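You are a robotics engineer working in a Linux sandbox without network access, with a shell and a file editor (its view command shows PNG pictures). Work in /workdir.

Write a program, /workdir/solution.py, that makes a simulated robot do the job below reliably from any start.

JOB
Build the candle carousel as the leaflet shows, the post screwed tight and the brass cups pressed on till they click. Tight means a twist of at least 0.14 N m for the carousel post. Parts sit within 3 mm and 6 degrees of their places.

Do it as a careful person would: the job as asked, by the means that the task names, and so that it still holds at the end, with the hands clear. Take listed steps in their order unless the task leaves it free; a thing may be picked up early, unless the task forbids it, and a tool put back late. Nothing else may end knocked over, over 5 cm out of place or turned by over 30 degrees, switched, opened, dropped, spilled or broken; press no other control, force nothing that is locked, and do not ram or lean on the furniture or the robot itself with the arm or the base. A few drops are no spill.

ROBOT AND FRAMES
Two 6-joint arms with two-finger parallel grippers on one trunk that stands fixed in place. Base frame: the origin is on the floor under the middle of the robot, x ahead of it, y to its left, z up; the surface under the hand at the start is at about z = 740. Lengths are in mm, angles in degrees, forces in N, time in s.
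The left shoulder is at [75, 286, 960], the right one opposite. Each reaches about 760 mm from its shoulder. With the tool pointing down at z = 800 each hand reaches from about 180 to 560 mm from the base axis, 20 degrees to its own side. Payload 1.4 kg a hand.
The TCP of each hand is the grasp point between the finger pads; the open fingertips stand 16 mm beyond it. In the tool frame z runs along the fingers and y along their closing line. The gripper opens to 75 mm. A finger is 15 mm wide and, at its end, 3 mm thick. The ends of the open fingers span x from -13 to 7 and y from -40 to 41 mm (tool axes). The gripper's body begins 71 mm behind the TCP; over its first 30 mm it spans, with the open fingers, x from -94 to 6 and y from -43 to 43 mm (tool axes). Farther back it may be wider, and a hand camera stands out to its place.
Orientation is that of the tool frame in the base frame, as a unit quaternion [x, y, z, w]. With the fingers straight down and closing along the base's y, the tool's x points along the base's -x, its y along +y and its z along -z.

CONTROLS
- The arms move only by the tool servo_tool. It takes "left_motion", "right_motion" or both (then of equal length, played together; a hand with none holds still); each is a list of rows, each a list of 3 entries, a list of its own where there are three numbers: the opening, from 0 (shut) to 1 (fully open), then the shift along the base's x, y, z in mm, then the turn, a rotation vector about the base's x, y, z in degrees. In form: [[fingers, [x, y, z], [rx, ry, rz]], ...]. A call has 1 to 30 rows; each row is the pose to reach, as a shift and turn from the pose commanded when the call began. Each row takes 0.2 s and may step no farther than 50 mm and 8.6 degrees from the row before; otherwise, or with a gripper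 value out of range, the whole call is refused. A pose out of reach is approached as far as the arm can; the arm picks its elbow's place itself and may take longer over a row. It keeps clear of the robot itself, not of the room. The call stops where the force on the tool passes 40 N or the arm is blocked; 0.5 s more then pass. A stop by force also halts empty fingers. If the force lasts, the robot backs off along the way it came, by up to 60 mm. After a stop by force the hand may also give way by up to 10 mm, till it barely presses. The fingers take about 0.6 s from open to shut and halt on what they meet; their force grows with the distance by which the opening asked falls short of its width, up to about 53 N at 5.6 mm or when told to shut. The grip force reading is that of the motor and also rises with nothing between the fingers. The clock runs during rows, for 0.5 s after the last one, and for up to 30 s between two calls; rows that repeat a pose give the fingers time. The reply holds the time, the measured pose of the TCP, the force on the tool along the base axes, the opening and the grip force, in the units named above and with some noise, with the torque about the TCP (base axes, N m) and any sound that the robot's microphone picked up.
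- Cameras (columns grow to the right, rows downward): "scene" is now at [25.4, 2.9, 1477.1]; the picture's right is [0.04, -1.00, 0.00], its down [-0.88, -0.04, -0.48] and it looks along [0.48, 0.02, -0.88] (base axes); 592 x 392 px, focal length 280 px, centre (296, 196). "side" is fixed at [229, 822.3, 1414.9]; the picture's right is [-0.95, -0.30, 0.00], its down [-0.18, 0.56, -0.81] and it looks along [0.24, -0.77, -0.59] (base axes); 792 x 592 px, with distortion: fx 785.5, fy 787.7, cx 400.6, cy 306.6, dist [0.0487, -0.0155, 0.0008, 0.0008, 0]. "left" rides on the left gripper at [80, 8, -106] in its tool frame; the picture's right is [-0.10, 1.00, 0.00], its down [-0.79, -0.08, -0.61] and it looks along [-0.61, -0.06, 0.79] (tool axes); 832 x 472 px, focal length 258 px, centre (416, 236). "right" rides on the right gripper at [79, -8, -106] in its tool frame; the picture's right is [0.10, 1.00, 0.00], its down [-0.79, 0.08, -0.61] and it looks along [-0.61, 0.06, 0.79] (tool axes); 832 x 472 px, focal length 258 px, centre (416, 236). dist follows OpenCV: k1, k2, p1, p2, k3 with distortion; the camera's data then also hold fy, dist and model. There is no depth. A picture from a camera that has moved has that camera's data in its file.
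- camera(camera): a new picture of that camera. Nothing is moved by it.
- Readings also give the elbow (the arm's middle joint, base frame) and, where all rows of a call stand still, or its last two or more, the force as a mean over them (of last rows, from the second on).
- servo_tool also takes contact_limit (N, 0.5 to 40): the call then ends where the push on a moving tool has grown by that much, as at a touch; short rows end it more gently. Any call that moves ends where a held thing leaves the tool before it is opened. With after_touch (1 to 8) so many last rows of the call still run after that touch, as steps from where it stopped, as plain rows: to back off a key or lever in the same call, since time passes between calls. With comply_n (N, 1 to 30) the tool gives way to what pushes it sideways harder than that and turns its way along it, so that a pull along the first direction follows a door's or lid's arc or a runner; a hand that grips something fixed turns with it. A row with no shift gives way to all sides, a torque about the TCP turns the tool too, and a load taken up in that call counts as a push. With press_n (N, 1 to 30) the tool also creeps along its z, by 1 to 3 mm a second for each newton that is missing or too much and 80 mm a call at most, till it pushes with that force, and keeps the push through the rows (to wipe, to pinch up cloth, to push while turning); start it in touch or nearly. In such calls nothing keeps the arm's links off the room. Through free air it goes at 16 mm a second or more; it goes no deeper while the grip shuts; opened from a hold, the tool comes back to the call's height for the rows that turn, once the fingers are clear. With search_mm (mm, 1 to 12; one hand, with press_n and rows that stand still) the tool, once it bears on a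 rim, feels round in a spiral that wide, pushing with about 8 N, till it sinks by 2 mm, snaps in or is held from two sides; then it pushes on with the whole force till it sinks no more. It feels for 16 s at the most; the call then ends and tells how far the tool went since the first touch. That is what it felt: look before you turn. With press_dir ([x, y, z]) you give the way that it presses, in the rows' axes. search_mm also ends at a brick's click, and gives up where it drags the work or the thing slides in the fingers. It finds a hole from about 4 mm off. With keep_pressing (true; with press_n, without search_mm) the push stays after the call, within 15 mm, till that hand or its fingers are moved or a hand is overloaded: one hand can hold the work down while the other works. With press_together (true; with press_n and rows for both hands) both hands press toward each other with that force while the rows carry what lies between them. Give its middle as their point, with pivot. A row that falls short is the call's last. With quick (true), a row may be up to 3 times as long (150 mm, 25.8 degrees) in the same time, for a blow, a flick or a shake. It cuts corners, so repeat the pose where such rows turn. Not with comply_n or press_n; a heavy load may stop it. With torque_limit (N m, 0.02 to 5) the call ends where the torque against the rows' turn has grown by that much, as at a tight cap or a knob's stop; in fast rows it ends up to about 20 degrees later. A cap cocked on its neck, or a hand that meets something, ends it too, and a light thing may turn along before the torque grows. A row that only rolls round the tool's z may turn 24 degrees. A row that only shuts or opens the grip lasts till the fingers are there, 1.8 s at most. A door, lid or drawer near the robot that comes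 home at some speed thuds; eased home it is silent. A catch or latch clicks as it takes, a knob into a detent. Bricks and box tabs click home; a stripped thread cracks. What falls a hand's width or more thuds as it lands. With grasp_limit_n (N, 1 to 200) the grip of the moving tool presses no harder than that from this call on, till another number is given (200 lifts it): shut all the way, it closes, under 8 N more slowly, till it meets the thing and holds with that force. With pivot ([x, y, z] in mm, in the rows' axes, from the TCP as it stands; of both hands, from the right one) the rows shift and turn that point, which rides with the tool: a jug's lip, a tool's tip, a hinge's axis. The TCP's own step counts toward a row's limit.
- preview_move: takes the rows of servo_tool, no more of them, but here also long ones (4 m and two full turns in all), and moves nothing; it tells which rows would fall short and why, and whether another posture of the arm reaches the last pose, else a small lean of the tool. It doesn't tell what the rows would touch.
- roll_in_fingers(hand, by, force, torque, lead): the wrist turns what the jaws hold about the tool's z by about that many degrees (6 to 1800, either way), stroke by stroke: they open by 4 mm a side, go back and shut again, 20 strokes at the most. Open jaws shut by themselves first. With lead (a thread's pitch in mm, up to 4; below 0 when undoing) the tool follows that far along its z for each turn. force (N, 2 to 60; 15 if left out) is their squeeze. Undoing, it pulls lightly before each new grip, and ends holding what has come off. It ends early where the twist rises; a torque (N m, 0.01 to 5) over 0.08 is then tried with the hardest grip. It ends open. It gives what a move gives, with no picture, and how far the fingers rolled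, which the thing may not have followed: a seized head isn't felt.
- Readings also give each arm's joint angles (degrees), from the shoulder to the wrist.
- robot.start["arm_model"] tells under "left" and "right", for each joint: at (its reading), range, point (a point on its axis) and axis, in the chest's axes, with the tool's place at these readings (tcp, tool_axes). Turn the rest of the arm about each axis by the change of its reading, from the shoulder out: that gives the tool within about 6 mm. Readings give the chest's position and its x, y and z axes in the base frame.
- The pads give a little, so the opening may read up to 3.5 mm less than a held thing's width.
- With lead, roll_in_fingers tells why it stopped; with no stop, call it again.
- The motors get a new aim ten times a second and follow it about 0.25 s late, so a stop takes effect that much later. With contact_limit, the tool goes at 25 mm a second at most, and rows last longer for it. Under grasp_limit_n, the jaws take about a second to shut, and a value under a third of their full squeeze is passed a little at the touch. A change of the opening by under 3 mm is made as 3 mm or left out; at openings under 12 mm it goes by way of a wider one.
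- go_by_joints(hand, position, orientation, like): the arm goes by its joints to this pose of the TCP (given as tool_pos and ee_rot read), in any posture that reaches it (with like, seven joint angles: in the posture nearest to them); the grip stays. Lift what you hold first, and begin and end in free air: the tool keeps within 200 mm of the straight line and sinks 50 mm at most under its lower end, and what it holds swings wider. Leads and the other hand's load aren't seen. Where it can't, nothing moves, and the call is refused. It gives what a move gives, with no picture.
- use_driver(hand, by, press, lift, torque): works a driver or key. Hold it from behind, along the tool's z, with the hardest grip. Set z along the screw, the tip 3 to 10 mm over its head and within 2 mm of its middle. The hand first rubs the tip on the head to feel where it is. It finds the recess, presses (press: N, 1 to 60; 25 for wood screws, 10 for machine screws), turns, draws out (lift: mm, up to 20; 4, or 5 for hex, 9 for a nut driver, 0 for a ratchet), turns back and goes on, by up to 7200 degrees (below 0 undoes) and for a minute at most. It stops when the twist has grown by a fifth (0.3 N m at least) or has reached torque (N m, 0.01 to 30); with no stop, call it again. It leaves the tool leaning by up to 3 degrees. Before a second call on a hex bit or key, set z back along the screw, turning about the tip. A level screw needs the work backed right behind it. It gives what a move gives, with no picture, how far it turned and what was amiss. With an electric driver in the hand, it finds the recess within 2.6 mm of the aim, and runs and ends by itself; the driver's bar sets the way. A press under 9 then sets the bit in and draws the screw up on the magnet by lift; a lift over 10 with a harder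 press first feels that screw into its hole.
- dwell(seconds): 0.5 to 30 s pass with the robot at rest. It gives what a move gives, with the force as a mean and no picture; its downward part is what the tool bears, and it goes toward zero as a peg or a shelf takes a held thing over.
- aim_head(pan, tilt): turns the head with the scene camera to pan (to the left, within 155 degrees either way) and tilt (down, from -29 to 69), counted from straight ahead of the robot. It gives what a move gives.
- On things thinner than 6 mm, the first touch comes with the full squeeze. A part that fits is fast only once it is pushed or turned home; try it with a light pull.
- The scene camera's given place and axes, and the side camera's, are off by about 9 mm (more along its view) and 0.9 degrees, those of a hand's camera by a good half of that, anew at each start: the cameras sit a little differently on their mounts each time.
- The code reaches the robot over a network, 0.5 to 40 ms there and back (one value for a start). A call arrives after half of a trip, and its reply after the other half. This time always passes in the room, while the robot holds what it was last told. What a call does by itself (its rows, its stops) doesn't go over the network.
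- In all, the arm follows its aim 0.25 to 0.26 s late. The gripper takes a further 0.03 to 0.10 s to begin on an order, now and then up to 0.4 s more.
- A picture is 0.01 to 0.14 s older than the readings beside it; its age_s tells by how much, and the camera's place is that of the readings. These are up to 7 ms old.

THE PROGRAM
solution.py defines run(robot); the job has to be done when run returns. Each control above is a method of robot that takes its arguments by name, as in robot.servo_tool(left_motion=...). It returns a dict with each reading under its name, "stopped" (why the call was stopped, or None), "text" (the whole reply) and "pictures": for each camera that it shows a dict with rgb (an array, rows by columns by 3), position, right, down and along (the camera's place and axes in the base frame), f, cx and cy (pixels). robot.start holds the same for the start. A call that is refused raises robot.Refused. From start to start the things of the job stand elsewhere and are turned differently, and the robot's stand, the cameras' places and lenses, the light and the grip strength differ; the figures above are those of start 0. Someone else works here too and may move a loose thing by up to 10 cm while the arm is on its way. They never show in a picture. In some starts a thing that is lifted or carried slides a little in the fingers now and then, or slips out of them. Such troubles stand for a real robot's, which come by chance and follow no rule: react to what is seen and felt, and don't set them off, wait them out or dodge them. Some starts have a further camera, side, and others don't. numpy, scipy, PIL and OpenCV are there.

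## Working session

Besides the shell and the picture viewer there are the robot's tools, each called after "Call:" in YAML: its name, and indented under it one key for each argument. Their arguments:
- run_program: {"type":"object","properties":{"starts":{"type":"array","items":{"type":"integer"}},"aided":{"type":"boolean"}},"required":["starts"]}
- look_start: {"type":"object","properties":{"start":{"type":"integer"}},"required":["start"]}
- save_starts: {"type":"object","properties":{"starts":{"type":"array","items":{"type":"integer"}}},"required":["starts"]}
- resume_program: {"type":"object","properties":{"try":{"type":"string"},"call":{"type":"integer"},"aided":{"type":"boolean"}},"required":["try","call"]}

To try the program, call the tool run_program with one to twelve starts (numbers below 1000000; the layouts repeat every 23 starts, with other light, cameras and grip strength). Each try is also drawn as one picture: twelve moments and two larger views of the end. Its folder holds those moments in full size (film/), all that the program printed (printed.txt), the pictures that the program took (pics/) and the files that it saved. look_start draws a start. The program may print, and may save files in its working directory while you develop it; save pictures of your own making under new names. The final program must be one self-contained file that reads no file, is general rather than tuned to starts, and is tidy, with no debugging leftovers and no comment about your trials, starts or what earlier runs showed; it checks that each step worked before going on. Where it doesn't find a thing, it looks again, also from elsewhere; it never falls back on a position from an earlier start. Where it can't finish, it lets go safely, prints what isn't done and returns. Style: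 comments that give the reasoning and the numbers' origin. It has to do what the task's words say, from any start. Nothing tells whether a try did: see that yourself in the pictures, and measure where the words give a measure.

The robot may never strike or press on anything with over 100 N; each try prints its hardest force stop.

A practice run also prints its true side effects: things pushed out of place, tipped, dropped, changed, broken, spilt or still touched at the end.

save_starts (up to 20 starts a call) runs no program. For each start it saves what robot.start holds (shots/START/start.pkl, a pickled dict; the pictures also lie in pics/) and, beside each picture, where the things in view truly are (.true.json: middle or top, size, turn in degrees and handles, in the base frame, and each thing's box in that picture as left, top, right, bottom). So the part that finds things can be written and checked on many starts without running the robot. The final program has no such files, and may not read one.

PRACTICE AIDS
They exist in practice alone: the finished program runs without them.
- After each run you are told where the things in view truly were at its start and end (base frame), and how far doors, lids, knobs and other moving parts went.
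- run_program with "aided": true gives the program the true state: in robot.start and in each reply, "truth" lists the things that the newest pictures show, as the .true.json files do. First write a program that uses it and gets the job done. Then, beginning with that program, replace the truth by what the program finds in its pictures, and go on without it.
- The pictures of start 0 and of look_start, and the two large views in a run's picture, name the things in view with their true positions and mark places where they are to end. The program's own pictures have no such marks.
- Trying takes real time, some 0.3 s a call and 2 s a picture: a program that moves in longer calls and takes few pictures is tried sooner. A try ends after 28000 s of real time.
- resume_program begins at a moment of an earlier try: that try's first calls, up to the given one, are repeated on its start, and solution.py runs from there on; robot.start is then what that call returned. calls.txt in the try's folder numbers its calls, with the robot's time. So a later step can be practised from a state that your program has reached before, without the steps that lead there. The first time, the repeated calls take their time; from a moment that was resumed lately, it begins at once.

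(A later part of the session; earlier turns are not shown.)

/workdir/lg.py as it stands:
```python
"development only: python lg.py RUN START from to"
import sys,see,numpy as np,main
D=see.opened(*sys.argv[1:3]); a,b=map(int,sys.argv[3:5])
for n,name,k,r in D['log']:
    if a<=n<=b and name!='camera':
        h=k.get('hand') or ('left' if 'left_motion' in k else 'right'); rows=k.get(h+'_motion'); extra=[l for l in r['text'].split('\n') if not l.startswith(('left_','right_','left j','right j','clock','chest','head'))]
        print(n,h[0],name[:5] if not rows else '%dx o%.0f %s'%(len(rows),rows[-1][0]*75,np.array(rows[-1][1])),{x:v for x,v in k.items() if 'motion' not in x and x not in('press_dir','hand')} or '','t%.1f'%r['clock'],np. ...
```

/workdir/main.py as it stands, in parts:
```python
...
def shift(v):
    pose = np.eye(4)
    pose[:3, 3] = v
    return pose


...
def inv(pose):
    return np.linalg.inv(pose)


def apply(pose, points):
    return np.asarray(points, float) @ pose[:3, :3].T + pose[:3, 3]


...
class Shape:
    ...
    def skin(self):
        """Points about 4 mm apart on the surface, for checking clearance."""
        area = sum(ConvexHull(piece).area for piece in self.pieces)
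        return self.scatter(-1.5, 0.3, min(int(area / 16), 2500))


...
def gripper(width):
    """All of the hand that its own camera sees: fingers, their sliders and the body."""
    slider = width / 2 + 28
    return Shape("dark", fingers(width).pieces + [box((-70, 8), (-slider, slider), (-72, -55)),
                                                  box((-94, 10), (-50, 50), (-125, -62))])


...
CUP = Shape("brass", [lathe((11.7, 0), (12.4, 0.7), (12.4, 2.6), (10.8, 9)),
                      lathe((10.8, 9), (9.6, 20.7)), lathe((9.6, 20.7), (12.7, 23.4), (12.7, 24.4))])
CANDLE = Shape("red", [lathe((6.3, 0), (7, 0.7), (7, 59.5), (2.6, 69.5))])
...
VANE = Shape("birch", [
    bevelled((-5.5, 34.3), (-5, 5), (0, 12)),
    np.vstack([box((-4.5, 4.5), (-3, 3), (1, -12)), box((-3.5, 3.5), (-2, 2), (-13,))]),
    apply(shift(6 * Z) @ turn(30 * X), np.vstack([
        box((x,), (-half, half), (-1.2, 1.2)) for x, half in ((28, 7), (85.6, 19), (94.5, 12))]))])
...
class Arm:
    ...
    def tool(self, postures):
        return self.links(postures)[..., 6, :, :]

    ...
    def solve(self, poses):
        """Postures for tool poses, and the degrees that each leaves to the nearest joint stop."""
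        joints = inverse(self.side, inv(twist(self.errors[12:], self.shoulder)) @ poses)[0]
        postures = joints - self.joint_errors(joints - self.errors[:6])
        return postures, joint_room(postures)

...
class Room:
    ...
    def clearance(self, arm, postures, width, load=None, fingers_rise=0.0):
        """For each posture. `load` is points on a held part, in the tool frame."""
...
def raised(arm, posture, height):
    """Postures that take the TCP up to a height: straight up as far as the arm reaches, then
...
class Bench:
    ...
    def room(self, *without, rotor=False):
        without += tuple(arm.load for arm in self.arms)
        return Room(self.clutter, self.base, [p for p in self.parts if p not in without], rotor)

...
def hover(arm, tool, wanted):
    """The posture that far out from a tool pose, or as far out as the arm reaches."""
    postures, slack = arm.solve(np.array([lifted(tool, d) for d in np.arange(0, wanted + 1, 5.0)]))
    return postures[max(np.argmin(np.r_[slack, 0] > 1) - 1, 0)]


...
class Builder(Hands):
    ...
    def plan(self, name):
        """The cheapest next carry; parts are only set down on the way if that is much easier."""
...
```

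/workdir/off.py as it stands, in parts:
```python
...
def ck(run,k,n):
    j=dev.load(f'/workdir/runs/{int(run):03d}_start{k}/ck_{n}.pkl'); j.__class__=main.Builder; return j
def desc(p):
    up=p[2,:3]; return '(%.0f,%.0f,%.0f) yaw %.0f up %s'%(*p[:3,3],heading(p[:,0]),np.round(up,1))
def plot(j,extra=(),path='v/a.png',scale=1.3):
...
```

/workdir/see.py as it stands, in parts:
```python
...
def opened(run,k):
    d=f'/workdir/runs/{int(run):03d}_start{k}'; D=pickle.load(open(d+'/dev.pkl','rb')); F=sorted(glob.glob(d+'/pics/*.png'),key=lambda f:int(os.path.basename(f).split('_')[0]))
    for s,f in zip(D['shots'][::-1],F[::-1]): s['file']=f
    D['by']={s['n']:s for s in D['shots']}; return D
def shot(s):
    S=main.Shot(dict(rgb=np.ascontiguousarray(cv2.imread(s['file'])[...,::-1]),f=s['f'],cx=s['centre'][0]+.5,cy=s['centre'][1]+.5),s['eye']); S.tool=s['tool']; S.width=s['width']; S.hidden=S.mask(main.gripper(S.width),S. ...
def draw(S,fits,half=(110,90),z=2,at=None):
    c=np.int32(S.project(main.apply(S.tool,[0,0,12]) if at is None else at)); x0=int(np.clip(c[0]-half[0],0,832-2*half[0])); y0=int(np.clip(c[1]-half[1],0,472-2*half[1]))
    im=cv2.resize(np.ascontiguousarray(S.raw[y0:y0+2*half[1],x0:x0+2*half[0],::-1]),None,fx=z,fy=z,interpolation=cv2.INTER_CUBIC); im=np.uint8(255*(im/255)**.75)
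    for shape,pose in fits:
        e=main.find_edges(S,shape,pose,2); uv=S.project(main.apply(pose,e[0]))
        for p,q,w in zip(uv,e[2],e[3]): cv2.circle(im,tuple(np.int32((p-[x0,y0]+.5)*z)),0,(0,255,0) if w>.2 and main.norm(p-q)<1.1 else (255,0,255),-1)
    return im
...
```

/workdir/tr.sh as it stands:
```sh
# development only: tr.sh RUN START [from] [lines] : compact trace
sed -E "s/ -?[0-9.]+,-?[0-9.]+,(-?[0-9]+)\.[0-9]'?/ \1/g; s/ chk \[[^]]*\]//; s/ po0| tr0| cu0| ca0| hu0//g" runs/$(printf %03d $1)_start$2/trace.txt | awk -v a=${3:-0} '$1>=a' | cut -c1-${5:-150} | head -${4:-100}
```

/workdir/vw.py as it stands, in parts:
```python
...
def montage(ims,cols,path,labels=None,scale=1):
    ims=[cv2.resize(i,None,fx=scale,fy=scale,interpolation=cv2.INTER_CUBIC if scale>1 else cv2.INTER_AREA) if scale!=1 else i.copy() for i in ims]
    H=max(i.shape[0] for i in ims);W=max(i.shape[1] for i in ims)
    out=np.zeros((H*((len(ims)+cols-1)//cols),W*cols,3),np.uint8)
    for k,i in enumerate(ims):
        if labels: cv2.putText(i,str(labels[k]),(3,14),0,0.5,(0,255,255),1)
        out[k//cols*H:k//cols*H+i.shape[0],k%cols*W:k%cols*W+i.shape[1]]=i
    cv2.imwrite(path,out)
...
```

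```bash
cd /workdir && export OMP_NUM_THREADS=1 OPENBLAS_NUM_THREADS=1; python see.py 33 7 | awk '$1>455 && $1<545' | cut -c1-210 | head -14
```

```text
463 r observe CANDLE 0.88/50 [-0.6 -0.2  0.4 -0.3  1.3  0. ] BASE 0.84/696 [-1.5  1.2  0.7 -0.2 -0.   0.6] BASE 0.84/696 [-1.5  1.2  0.7 -0.3  0.   0.6] CUP 0.93/41 [-0.3  0.   0.1 -0.2 -0.  -0. ]
465 r observe CANDLE 0.86/50 [-1.4 -0.9  0.7 -1.   1.8 -0. ] BASE 0.80/813 [-0.1  0.2  0.4  0.  -0.   0.1] CUP 0.91/45 [-0.4  0.1  0.1 -0.2  0.   0. ]
469 r observe CANDLE 0.88/33 [ 0.3  0.   0.9 -0.3  0.4  0. ] BASE 0.84/794 [ 0.1 -0.3  0.1  0.1 -0.1 -0.1] CUP 0.89/53 [-0.3  0.   0.1  0.   0.  -0. ]
473 r observe CANDLE 0.85/33 [ 0.3  0.1  0.9 -0.3  0.4 -0. ] BASE 0.81/795 [-0.  -0.5  0.1  0.   0.1 -0.1] CUP 0.88/52 [-0.3 -0.   0.1 -0.  -0.   0. ]
477 r observe CANDLE 0.85/34 [ 0.1 -0.1  1.  -0.3  0.5 -0. ] BASE 0.83/787 [ 0.1 -0.1 -0.3 -0.  -0.  -0. ] CUP 0.90/51 [-0.3 -0.   0.1 -0.   0.  -0. ]
481 r observe CANDLE 0.88/49 [-0.7 -0.1  0.5 -0.3  1.5  0. ] BASE 0.85/687 [-0.   0.4  0.1 -0.1 -0.   0.1] BASE 0.84/687 [-0.   0.4  0.1 -0.1 -0.   0.1] CUP 0.98/45 [-0.4 -0.   0.1 -0.   0.  -0. ]
483 r observe CANDLE 0.85/34 [-0.1 -0.1  1.  -0.3  0.6 -0. ] BASE 0.80/819 [ 0.7 -1.5 -0.2  0.1  0.  -0.2] CUP 0.88/50 [-0.3 -0.1  0.1 -0.   0.  -0. ]
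487 r observe CANDLE 0.82/50 [-1.1 -0.5  0.7 -0.7  1.6 -0. ] BASE 0.82/791 [-0.   0.1  0.3 -0.  -0.   0. ] CUP 0.96/52 [-0.4  0.   0.1 -0.   0.  -0. ]
491 r observe CANDLE 0.83/35 [ 0.2  0.1  1.  -0.2  0.5 -0. ] BASE 0.81/798 [-0.1  0.4 -0.   0.  -0.   0. ] CUP 0.96/52 [-0.4  0.1  0.1 -0.   0.  -0. ]
495 r observe CANDLE 0.83/35 [ 0.3  0.1  1.  -0.2  0.4 -0. ] BASE 0.82/810 [-0.1  0.2 -0.1 -0.  -0.  -0. ] CUP 0.96/52 [-0.3  0.1  0.1 -0.   0.  -0. ]
499 r observe CANDLE 0.90/50 [-0.7 -0.   0.3 -0.2  1.4  0. ] BASE 0.84/695 [-0.2 -0.3  0.1 -0.1  0.1  0. ] BASE 0.84/696 [-0.2 -0.3  0.1 -0.1  0.1  0. ] CUP 0.96/46 [-0.3  0.1  0.1  0.   0.1 -0. ]
501 r observe CANDLE 0.82/34 [ 0.1  0.1  0.9 -0.1  0.5 -0. ] BASE 0.81/814 [ 0.5 -0.1 -0.3  0.  -0.1  0. ] CUP 0.88/50 [-0.3  0.   0.1 -0.   0.   0. ]
505 r observe CANDLE 0.75/51 [-1.3 -0.5  0.5 -0.7  1.9 -0. ] BASE 0.83/810 [-0.6  0.7 -0.1  0.   0.   0. ] CUP 0.98/51 [-0.4  0.1  0.2 -0.1  0.1  0. ]
509 r observe CANDLE 0.84/32 [ 0.4  0.3  0.9 -0.   0.4  0. ] BASE 0.83/817 [ 0.1  0.3 -0.   0.  -0.   0. ] CUP 0.96/50 [-0.4  0.1  0.2  0.   0.1  0. ]
```

```bash
cd /workdir && export OMP_NUM_THREADS=1 OPENBLAS_NUM_THREADS=1; python see.py 33 1 | awk '$1>521 && $1<620' | cut -c1-75 | sed -n '1,6p;22,30p'; cat > cz.py <<'E'
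from off import *
import see,vw,sys
ims=[];lab=[]
for a in sys.argv[2:]:
    k,n=a.split(':'); D=see.opened(sys.argv[1],k); n=min(m for m in D['by'] if m>=int(n)); s=D['by'][n]; l={f['shape']:f for f in s['fits']}
    c=l['CANDLE']['pose']; ims.append(see.draw(see.shot(s),[(CANDLE,c)]+([(CUP,l['CUP']['pose'])] if 'CUP' in l else []),(38,55),5.2,at=apply(c,[0,0,22]))); lab.append('%s:%d'%(k,n))
vw.montage(ims,4,'v/a.png',lab)
E
python cz.py 33 1:526 1:532 1:536 1:540 1:610 7:463 7:469 7:512
```

```text
523 r take CANDLE 0.89/57 [-0.5 -0.4 -2.3  0.  -0.   3.1] CANDLE 0.91/56 [ 
526 r take CANDLE 0.93/72 [ 2.4 -0.3  0.7  0.  -0.  -0.1]
534 r observe CANDLE 0.91/69 [-1.2 -0.9 -0.5 -0.8  0.7  0. ] BASE 0.88/380 
536 r observe CANDLE 0.90/69 [-1.  -0.9 -0.8 -1.1  0.6  0. ] BASE 0.72/616 
540 r observe CANDLE 0.77/69 [-0.6 -0.4 -0.7 -0.7  0.3  0. ] BASE 0.76/646 
544 r observe CANDLE 0.81/69 [-0.8 -0.7 -0.8 -0.9  0.5  0. ] BASE 0.79/643 
602 r observe CANDLE 0.80/69 [-0.7 -0.7 -0.7 -1.   0.5  0. ] BASE 0.79/650 
606 r observe CANDLE 0.91/70 [-0.9 -1.  -0.7 -1.1  0.4  0. ] BASE 0.82/596 
608 r observe CANDLE 0.89/70 [-0.7 -0.7 -0.6 -0.9  0.1  0. ] BASE 0.79/551 
612 r observe CANDLE 0.79/47 [-0.   0.5 -0.4  0.1 -0.2  0. ] BASE 0.77/596 
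614 r observe CANDLE 0.85/39 [-0.2  0.4  0.5  0.2  0.2  0. ] BASE 0.79/583 
618 r install BASE 0.80/580 [ 0.8 -0.3  0.   0.3 -0.4 -0. ] CUP 0.87/136 [-
```

View /workdir/v/a.png

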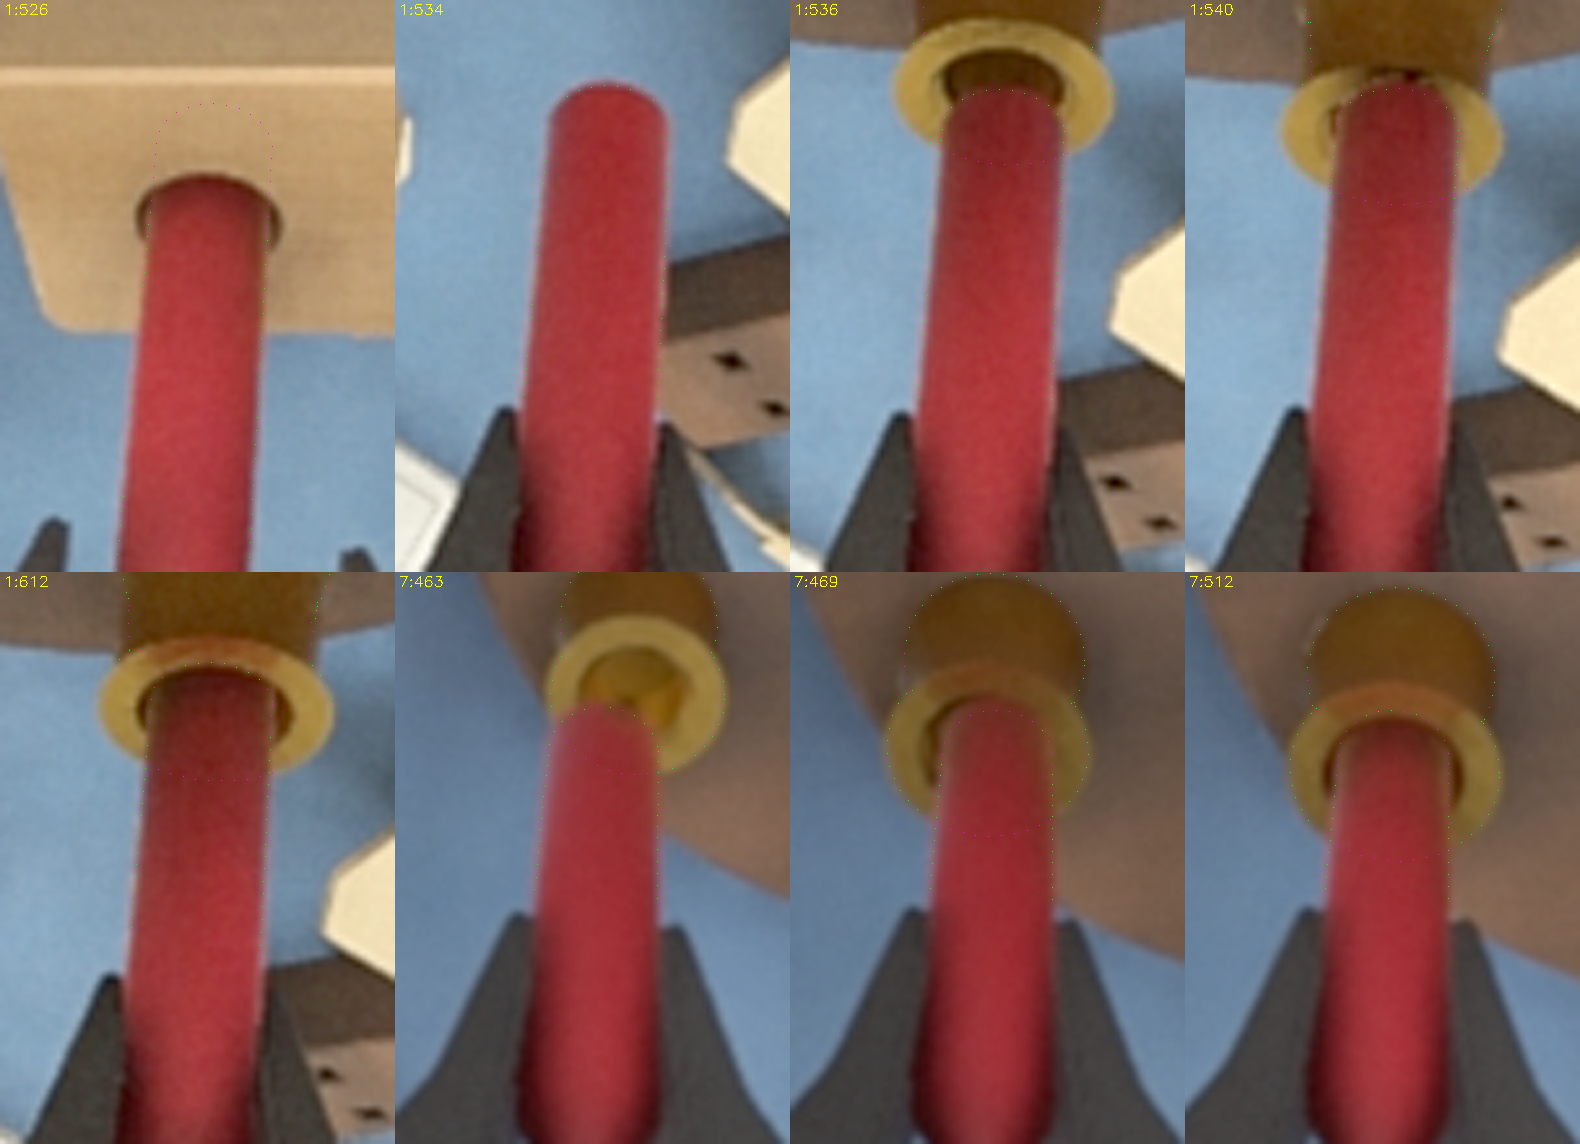

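```bash
cd /workdir && export OMP_NUM_THREADS=1 OPENBLAS_NUM_THREADS=1; python lg.py 33 1 533 552 40 | cut -c1-110; python lg.py 33 1 604 616 40 | cut -c1-110; grep "^521" runs/033_start1/trace.txt | cut -c1-330; python cz.py 33 1:544 1:548 1:558 1:562 1:566 1:576 1:608 1:614
```

```text
533 r 16x o0 [-53.  396.4  47.3]  t974.1 [488.2  62.3 875.4] F [ 0.6 -0.2  0.4] Mz 0.0 w 12.7 
535 r 5x o0 [ -1.5  -0.5 -23.7]  t976.7 [486.2  60.4 845. ] F [2.7 2.3 0.1] Mz -0.01 w 12.7 
537 r 6x o0 [ 0.8  1.1 -7.6]  t979.3 [486.6  61.8 841.9] F [ 0.1 -0.8  1.1] Mz 0.03 w 12.7 
538 r 3x o0 [-0.2 -1.2  2.6]  t980.8 [486.8  61.5 842.2] F [ 1.   0.6 -0.4] Mz 0.03 w 12.7 
539 r 3x o0 [-1.2 -1.3  0.3]  t982.2 [485.4  59.8 838.9] F [ 0.2  0.7 -0.3] Mz -0.03 w 12.7 
541 r 3x o0 [ 1.9  2.3 -3.3]  t984.2 [486.3  62.4 839.7] F [ 0.2  0.1 -0.9] Mz 0.01 w 12.7 
542 r 3x o0 [ 1.3 -1.8  0.7]  t985.6 [488.1  60.3 839.9] F [-0.8  0.5 -0.2] Mz -0.01 w 12.7 
543 r 3x o0 [-2.9  1.2  0.2]  t987.0 [486.   60.9 838.3] F [ 1.   0.5 -0.4] Mz -0.02 w 12.7 
545 r 3x o0 [ 2.3  0.9 -1.5]  t989.0 [488.7  61.7 839.6] F [-1.2 -0.8 -0.6] Mz -0.03 w 12.7 
546 r 3x o0 [-2.8  1.   1.2]  t990.5 [487.4  63.4 839.3] F [-4.  -4.1 -0.5] Mz -0.01 w 12.7 
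547 r 3x o0 [-0.4 -3.5 -0.3]  t991.9 [486.7  60.7 837.3] F [2.2 0.8 0.4] Mz -0.01 w 12.7 
549 r 3x o0 [ 2.8 -1.1 -1.9]  t993.9 [488.   59.4 837.1] F [0.2 1.1 0.6] Mz -0.01 w 12.7 
550 r 1x o0 [0.8 1.7 1.6]  t994.9 [488.1  60.2 839.1] F [-2.  -1.7  0.1] Mz -0.03 w 12.7 
551 r 5x o0 [ 0.4  0.3 19.3]  t996.6 [488.3  60.8 853.2] F [-2.  -0.9 -1.6] Mz -0.02 w 12.7 
604 r 1x o0 [-1.   1.1  2.5]  t1060.6 [486.1  60.9 837.5] F [3.  2.2 0.7] Mz 0.03 w 12.7 
605 r 5x o0 [ 0.4  0.3 22. ]  t1062.5 [484.6  59.  853. ] F [ 0.2  0.2 -0.2] Mz -0.02 w 12.7 
607 r 2x o0 [  0.7   0.9 -13.2]  t1064.5 [488.8  62.7 851.3] F [ 0.9 -0.4  0.8] Mz -0.02 w 12.7 
609 r 6x o0 [ -1.2   0.4 -15.1]  t1067.1 [488.   61.1 837.2] F [3.4 3.9 2.7] Mz -0.02 w 12.7 
610 r 3x o0 [ 0.5  0.9 -1.2]  t1068.6 [486.9  62.2 836.9] F [ 0.  -0.5  1.8] Mz 0.02 w 12.7 
611 r 3x o0 [ 1.5  1.7 -0.3]  t1070.0 [489.5  64.6 832.8] F [-6.1 -4.6  0.1] Mz 0.01 w 12.7 
613 r 3x o0 [-0.2 -0.5 -7.1]  t1072.0 [488.9  65.  827.5] F [-0.1 -0.5  1.3] Mz 0.01 w 12.7 
615 r 1x o0 [-0.3 -0.5  0.2]  t1073.7 [489.   64.6 826. ] F [-0.5 -1.2  0.2] Mz -0.02 w 12.7 
616 r 2x o24 [0. 0. 0.] {'grasp_limit_n': 200} t1074.9 [488.9  63.9 825. ] F [-5.5 -3.8 -0.2] Mz -0.02 w 23.8 
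521 candle r 6 =4.4 1s w12.7 1.1,0.7,48.1' -1.0,-1.2,17.5' [ 0.2,0.7,14.5 0.3,0.4,14.8 -1.3,-1.6,11.4 -1.4,-1.2,11.6' -0.2,1.9,12.2 1.5,-0.2,12.5 -0.6,0.3,10.8 -0.5,-0.7,10.9' 2.7,0.3,12.0 1.4,2.1,11.7 0.6,-0.8,9.7 0.6,0.9,11.5' ] 2.1,0.8,13.1 0.7,0.1,26.0' -1.1,-0.4,18.9' [ -0.2,2.4,13.6 0.5,1.1,13.0 -0.9,-0.1,10.3 -0.7,0.5,11.
```

View /workdir/v/a.png

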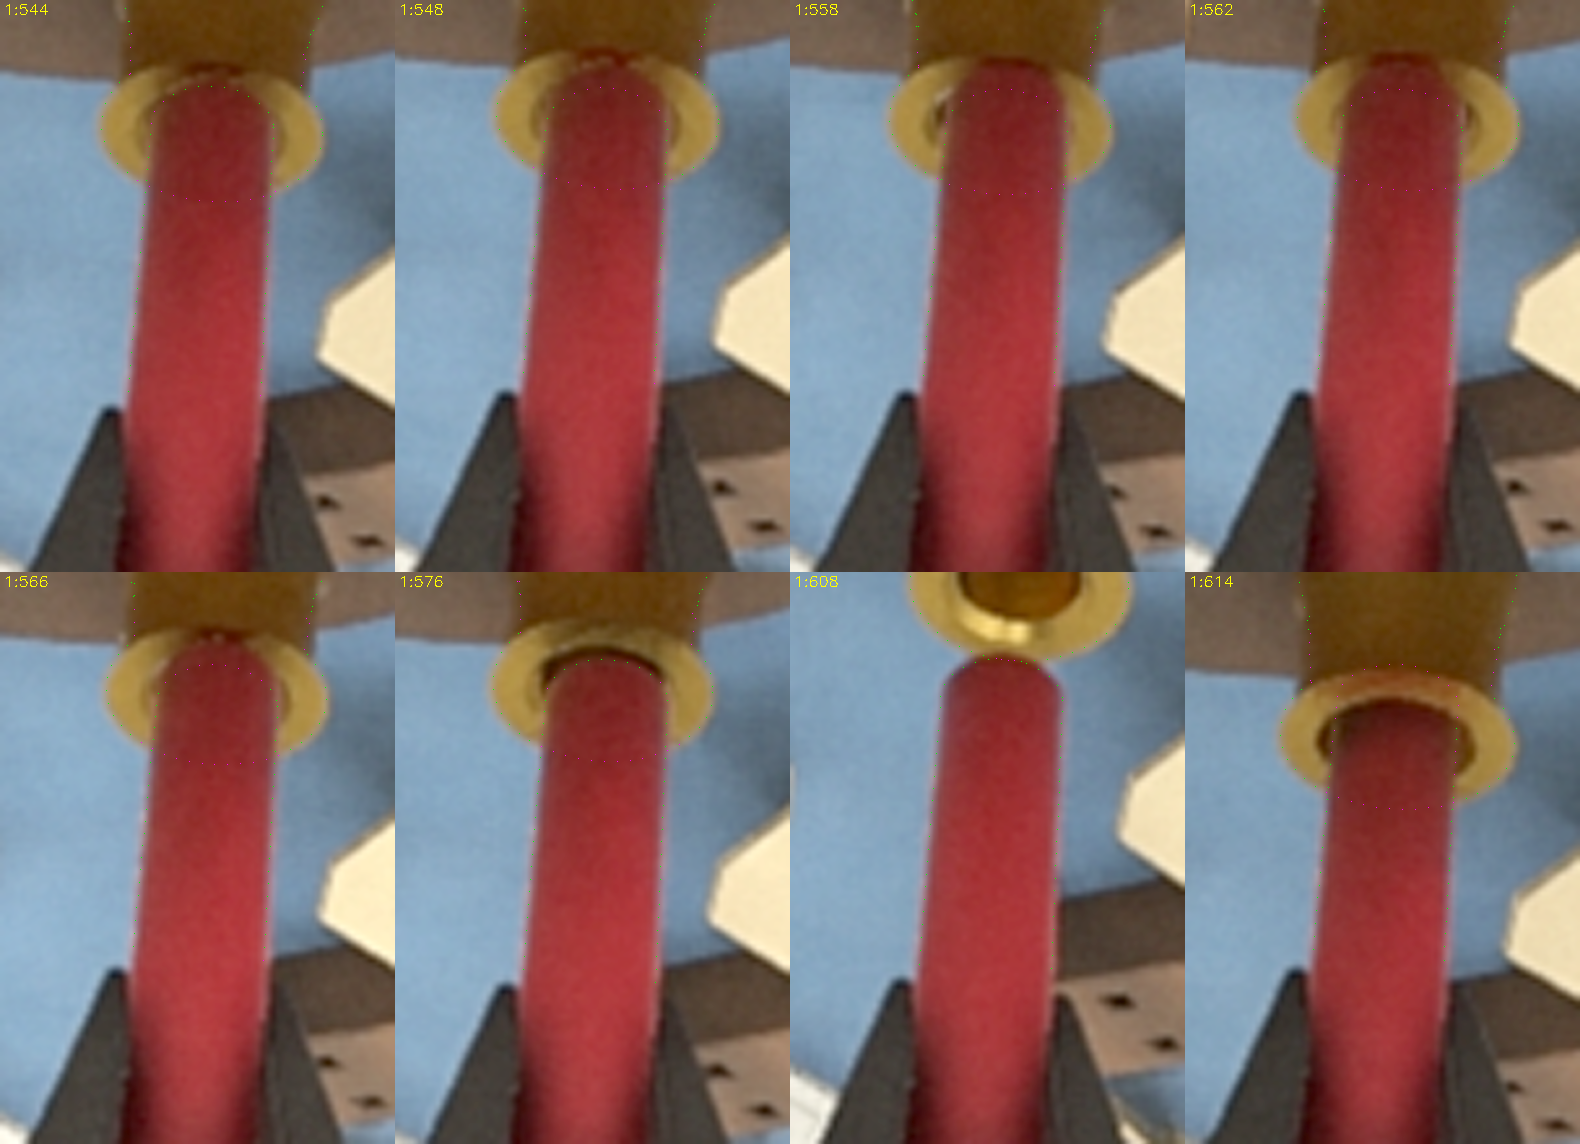

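```bash
cd /workdir && export OMP_NUM_THREADS=1 OPENBLAS_NUM_THREADS=1; grep -h "clear way" runs/033*/trace.txt | cut -c1-40,200-260 | head; python lg.py 33 1 170 190 60 | cut -c1-140;  sh tr.sh 33 3 400 70 100 | grep -v stock | awk '{k=$2$3$4$5$6} k!=p{print} {p=k}' | cut -c1-70; grep -o "TROUBLE.*" runs/033_start3/trace.txt | sort | uniq -c
```

```text
172 tree r 4 =2.6 2s w29.3 TROUBLE no cl
1783 vane l 26 >25.0 7s w11.5 TROUBLE no
627 vane r 76 >13.4 14s w11.4 TROUBLE no
170 l 16x o45 [ 1.8 -5.5  2.6]  t342.1 [461.6 -11.9 862.6] F [ 4.7 -4.6 -0.7] Mz -0.01 w 45.2 
172 l 2x o45 [-0.3  0.1  6.8]  t343.9 [460.2 -11.3 868.1] F [-3.2  3.2 -1.2] Mz -0.02 w 45.2 
173 l 2x o45 [-1.4  0.3 -3.6]  t349.7 [458.5 -11.  864.6] F [ 3.5 -2.6  0.5] Mz 0.01 w 45.2 
174 l 3x o45 [-1.5  0.5 11.5]  t351.1 [459.2 -10.5 882. ] F [-3.7  2.3 -0.3] Mz -0.01 w 45.2 
175 l 1x o45 [0.5 0.3 2.4]  t354.1 [458.4 -10.4 879.4] F [ 1.5 -0.5  0.8] Mz -0.01 w 45.2 
176 l 1x o45 [-0.8  0.2  2.4]  t355.1 [457.9 -10.5 882. ] F [-0.7 -0.8 -0.3] Mz -0.04 w 45.2 
177 l 2x o45 [-0.5 -0.2 -2.4]  t358.6 [456.9 -10.2 879.8] F [-1.4  0.9  0.4] Mz -0.02 w 45.2 
178 l 1x o45 [-1.   0.4  2.8]  t359.6 [455.7  -8.8 881.7] F [-4.6  4.3 -1.2] Mz 0.0 w 45.2 
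179 l 2x o45 [-1.2  1.3 -3.1]  t363.0 [454.6  -8.5 877.4] F [ 1.  -1.8 -0.3] Mz -0.01 w 45.2 
180 l 2x o45 [-0.9  0.4  5.7]  t364.2 [454.1  -9.2 885.6] F [-5.8  5.6 -1.2] Mz -0.01 w 45.2 
181 l 2x o45 [-0.7 -0.8 -1.8]  t367.4 [453.8  -9.  883.4] F [ 4.4 -3.5  0.5] Mz 0.0 w 45.2 
182 l 2x o45 [-0.3  0.3  2.8]  t368.6 [453.7  -8.6 884.6] F [-0.6 -0.2  0. ] Mz 0.03 w 45.2 
183 l 2x o45 [-0.1  0.3 -3.8]  t371.7 [454.4  -9.3 883.3] F [-0.6 -0.3  0.7] Mz 0.01 w 45.2 
184 l 2x o45 [ 0.7 -0.6  3.7]  t372.9 [455.   -9.7 887.6] F [-0.8  1.2 -0.6] Mz -0.01 w 45.2 
185 l 1x o45 [ 0.6 -0.5 -0.7]  t375.9 [454.7  -9.5 885.2] F [-5.3  4.9 -1.5] Mz -0.01 w 45.2 
186 l 2x o45 [-0.3  0.3  2.6]  t377.1 [454.9  -9.1 887. ] F [-0.9  1.  -1.3] Mz 0.0 w 45.2 
187 l 2x o45 [ 0.2  0.3 -3.2]  t380.4 [454.7  -8.2 883.9] F [ 1.5 -1.1  0.6] Mz 0.01 w 45.2 
188 l 2x o45 [-0.2  1.   1.9]  t381.6 [453.6  -7.2 884.3] F [ 2.  -3.   0.6] Mz 0.0 w 45.2 
189 l 17x o45 [-170.7  395.    76.1]  t385.9 [282.7 386.3 963.9] F [ 1.8 -0.2  0.7] Mz 0.05 w 45.2 
404 candle r 4 =2.1 0s w12.9 53 21 [ 14 14 14 14 14 14 11 12 10 8 4 4 
553 candle r 4 >4.2 1s
561 candle r 5 =2.1 0s w12.9 45 20 [ 11 10 9 9 7 4 1 1 ] 0.84
585 hub l 5 =2.2 0s w55.3 42 14 [ 13 13 15 16 15 15 14 14 15 14 13 14 
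627 vane r 76 >13.4 14s w11.4 TROUBLE no clear way for the right arm
670 vane r 76 >6.2 33s
678 vane l 98 >11.9 13s w24.1
698 vane r 3 =2.2 12s w9.2 45 22 [ 14 15 15 15 15 15 15 15 15 15 15 15
886 vane r 3 =5.4 35s 45 18 [ 11 13 15 15 15 15 15 15 14 15 15 15 14 1
975 vane l 4 =3.9 10s w9.2 43 18 [ 11 11 11 11 10 10 10 10 9 10 11 12 
1023 vane l 4 =4.3 5s w9.2 46 18 [ 12 12 11 10 9 9 5 5 2 2 ] 0.79
1050 vane l 14 >9.6 9s w11.2
1065 vane r 16 >6.9 17s w11.1
1084 vane r 4 =4.0 4s w9.0 42 21 [ 13 15 15 15 15 15 14 15 15 15 15 15
1256 vane r 4 >6.1 18s
1264 vane r 3 =3.9 3s w9.2 41 19 [ 13 15 15 15 15 14 15 15 15 15 15 15
1360 turn -60 True got -61
1368 vane l 72 >11.9 9s w11.7
1388 vane r 15 >5.4 11s w11.2
1407 vane r 3 =2.5 2s w9.2 48 22 [ 12 14 13 13 13 14 13 14 14 14 13 14
1501 vane l 21 >9.6 6s w11.2
1519 vane r 15 >7.0 7s w11.2
1538 vane r 2 =3.8 1s w9.2 46 24 [ 17 18 18 18 18 17 17 18 17 17 17 17
1724 vane r 2 =6.9 30s 38 18 [ 13 14 14 15 14 15 17 17 17 17 17 17 17 
1902 vane r 2 >7.5 26s
1910 TROUBLE no loose tree is in sight
2034 TROUBLE no hand can bring a tree to its seat
2065 TROUBLE no loose tree is in sight
2127 TROUBLE no hand can bring a tree to its seat
2158 TROUBLE no loose tree is in sight
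      1 TROUBLE a candle does not go into its seat
      3 TROUBLE a vane does not go into its seat
      1 TROUBLE no clear way for the right arm
      2 TROUBLE no hand can bring a tree to its seat
      7 TROUBLE no loose tree is in sight
      1 TROUBLE the hub is not where it was
```

```bash
cd /workdir && export OMP_NUM_THREADS=1 OPENBLAS_NUM_THREADS=1; python lg.py 33 1 1790 1797 60 | cut -c1-120; python lg.py 33 3 633 642 60 | cut -c1-120; cat > nr.py <<'E'
from off import *
ims=[]
for k,n in ((1,1783),(3,627)):
    j=ck(33,k,n); leg=j.plan('vane'); p=leg.part; arm=leg.arm; arm.opening=0
    print(desc(p.pose),'->',desc(leg.goal),leg.choice,arm.name)
    held=inv(leg.take)@p.pose; load=apply(held,p.shape.skin[:150]); room=j.room(p)
    for nm,q in (('start',arm.solve(shift(30*Z)@leg.take)[0]),('goal',hover(arm,leg.put,35))):
        up=raised(arm,q,1000); print(nm,np.round(q),np.round(arm.tool(up)[::2,2,3]),np.round(room.clearance(arm,up,0,load)[::2]))
    im=plot(j,[(gripper(10),leg.take,(255,255,0)),(gripper(10),leg.put,(255,0,255)),(VANE,leg.goal,(255,0,255))],None,.8); ims.append(im[100:480,150:900])
cv2.imwrite('v/a.png',np.hstack(ims))
E
python nr.py
```

```text
1790 l 2x o20 [ 1.2 -0.5  4.5]  t3879.4 [355.5 121.8 773.2] F [ 0.4  0.2 -0.4] Mz 0.02 w 20.2 
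1791 l 5x o20 [  2.9  -0.8 -12.7] {'contact_limit': 20} t3881.2 [358.9 120.5 763.4] F [0.3 1.6 1.5] Mz -0.04 w 20.2 
1792 l 2x o20 [-0.5  0.3 -2.3]  t3882.4 [360.3 120.8 761.9] F [-0.9 -0.9  1. ] Mz 0.0 w 20.2 
1793 l 2x o20 [-1.6  0.1 -1.1]  t3883.6 [359.5 120.8 761. ] F [0.3 0.2 0.7] Mz 0.01 w 20.2 
1794 l 2x o20 [-1.   0.1 -0.4]  t3884.8 [358.3 121.1 759.7] F [-0.4  0.1  0.8] Mz -0.01 w 20.2 
1795 l 2x o0 [0. 0. 0.] {'grasp_limit_n': 30} t3886.4 [357.8 121.3 759.3] F [ 0.5 -0.5  0.9] Mz 0.03 w 11.5 
1796 l 4x o0 [ 2.6  4.7 20.7]  t3888.0 [359.5 127.8 777. ] F [-0.3 -0.2 -1.7] Mz 0.05 w 11.5 
1797 l 3x o0 [  1.2   6.3 -12.1]  t3891.9 [361.9 131.1 768.6] F [-0.4  0.1  1.7] Mz 0.02 w 11.5 
634 r 2x o23 [ 0.4  1.5 -1.1]  t1083.1 [228.3 -71.4 776.5] F [ 0.3 -0.6  0.7] Mz 0.01 w 24.0 
635 r 5x o23 [ -0.7   0.9 -14.5] {'contact_limit': 20} t1084.9 [228.7 -69.8 761.5] F [-1.  -0.8  0.8] Mz -0.01 w 24.0 
636 r 2x o0 [0. 0. 0.] {'grasp_limit_n': 15} t1087.1 [227.5 -69.5 760.4] F [-1.2  0.   0.9] Mz -0.04 w 11.4 
637 r 4x o0 [ 0.5 -1.4 29.3]  t1088.8 [226.8 -71.6 786.4] F [ 0.   0.2 -0.7] Mz 0.0 w 11.4 
638 r 1x o0 [-1.2 -2.  -3.8]  t1097.1 [226.2 -72.  785.8] F [ 0.3  0.7 -0.3] Mz 0.0 w 11.4 
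639 r 4x o0 [-0.5 -1.4 29.2]  t1098.8 [229.3 -74.9 809.1] F [ 1.3  1.1 -1.4] Mz 0.01 w 11.6 
640 r 2x o0 [ 3.  -1.9 -6.5]  t1102.8 [229.8 -75.2 808.9] F [0.9 0.  0.2] Mz -0.01 w 11.4 
641 r 4x o0 [ 0.6 -1.3 29.6]  t1104.4 [230.5 -77.5 835.6] F [-0.6  0.1 -1.1] Mz 0.04 w 11.2 
642 r 27x o0 [  46.3 -323.2  156.3]  t1110.7 [ 275.6 -400.1  992.9] F [-0.5  0.2  0.2] Mz 0.02 w 11.2 
(350,99,755) yaw 78 up [-0.1  0.4 -0.9] -> (301,320,768) yaw -30 up [ 0.1 -1.  -0.3] 26 left
start [ 25.  15. 143.  -0.  90. 106.] [790. 810. 830. 850. 870. 890. 910. 930. 950. 970. 990.] [18. 18. 18. 18. 18. 18. 18. 18. 18. 18. 18.]
goal [ 43.  50. 122.  42. 161.  45.] [ 784.  804.  824.  844.  864.  884.  904.  924.  944.  964.  984. 1004.] [14. -1. -4. -4. -4. -2. 11. 18. 18. 18. 18. 18.]
(243,-57,745) yaw 158 up [ 0.1 -1.   0.2] -> (318,-334,752) yaw 17 up [-0.2 -0.5  0.8] 220 right
start [  44.   26.  120.   49.   60. -115.] [790. 810. 830. 850. 870. 890. 910. 930. 950. 970. 989.] [ 6. 14. -1. -2. -2. -2. -2. 13. 18. 18. 18.]
goal [-29.  42. 105.  54.  48. -35.] [789. 809. 829. 849. 869. 889. 909. 929. 949. 969. 987.] [18. 18. 18. 18. 18. 18. 18. 18. 18. 18. 18.]
```

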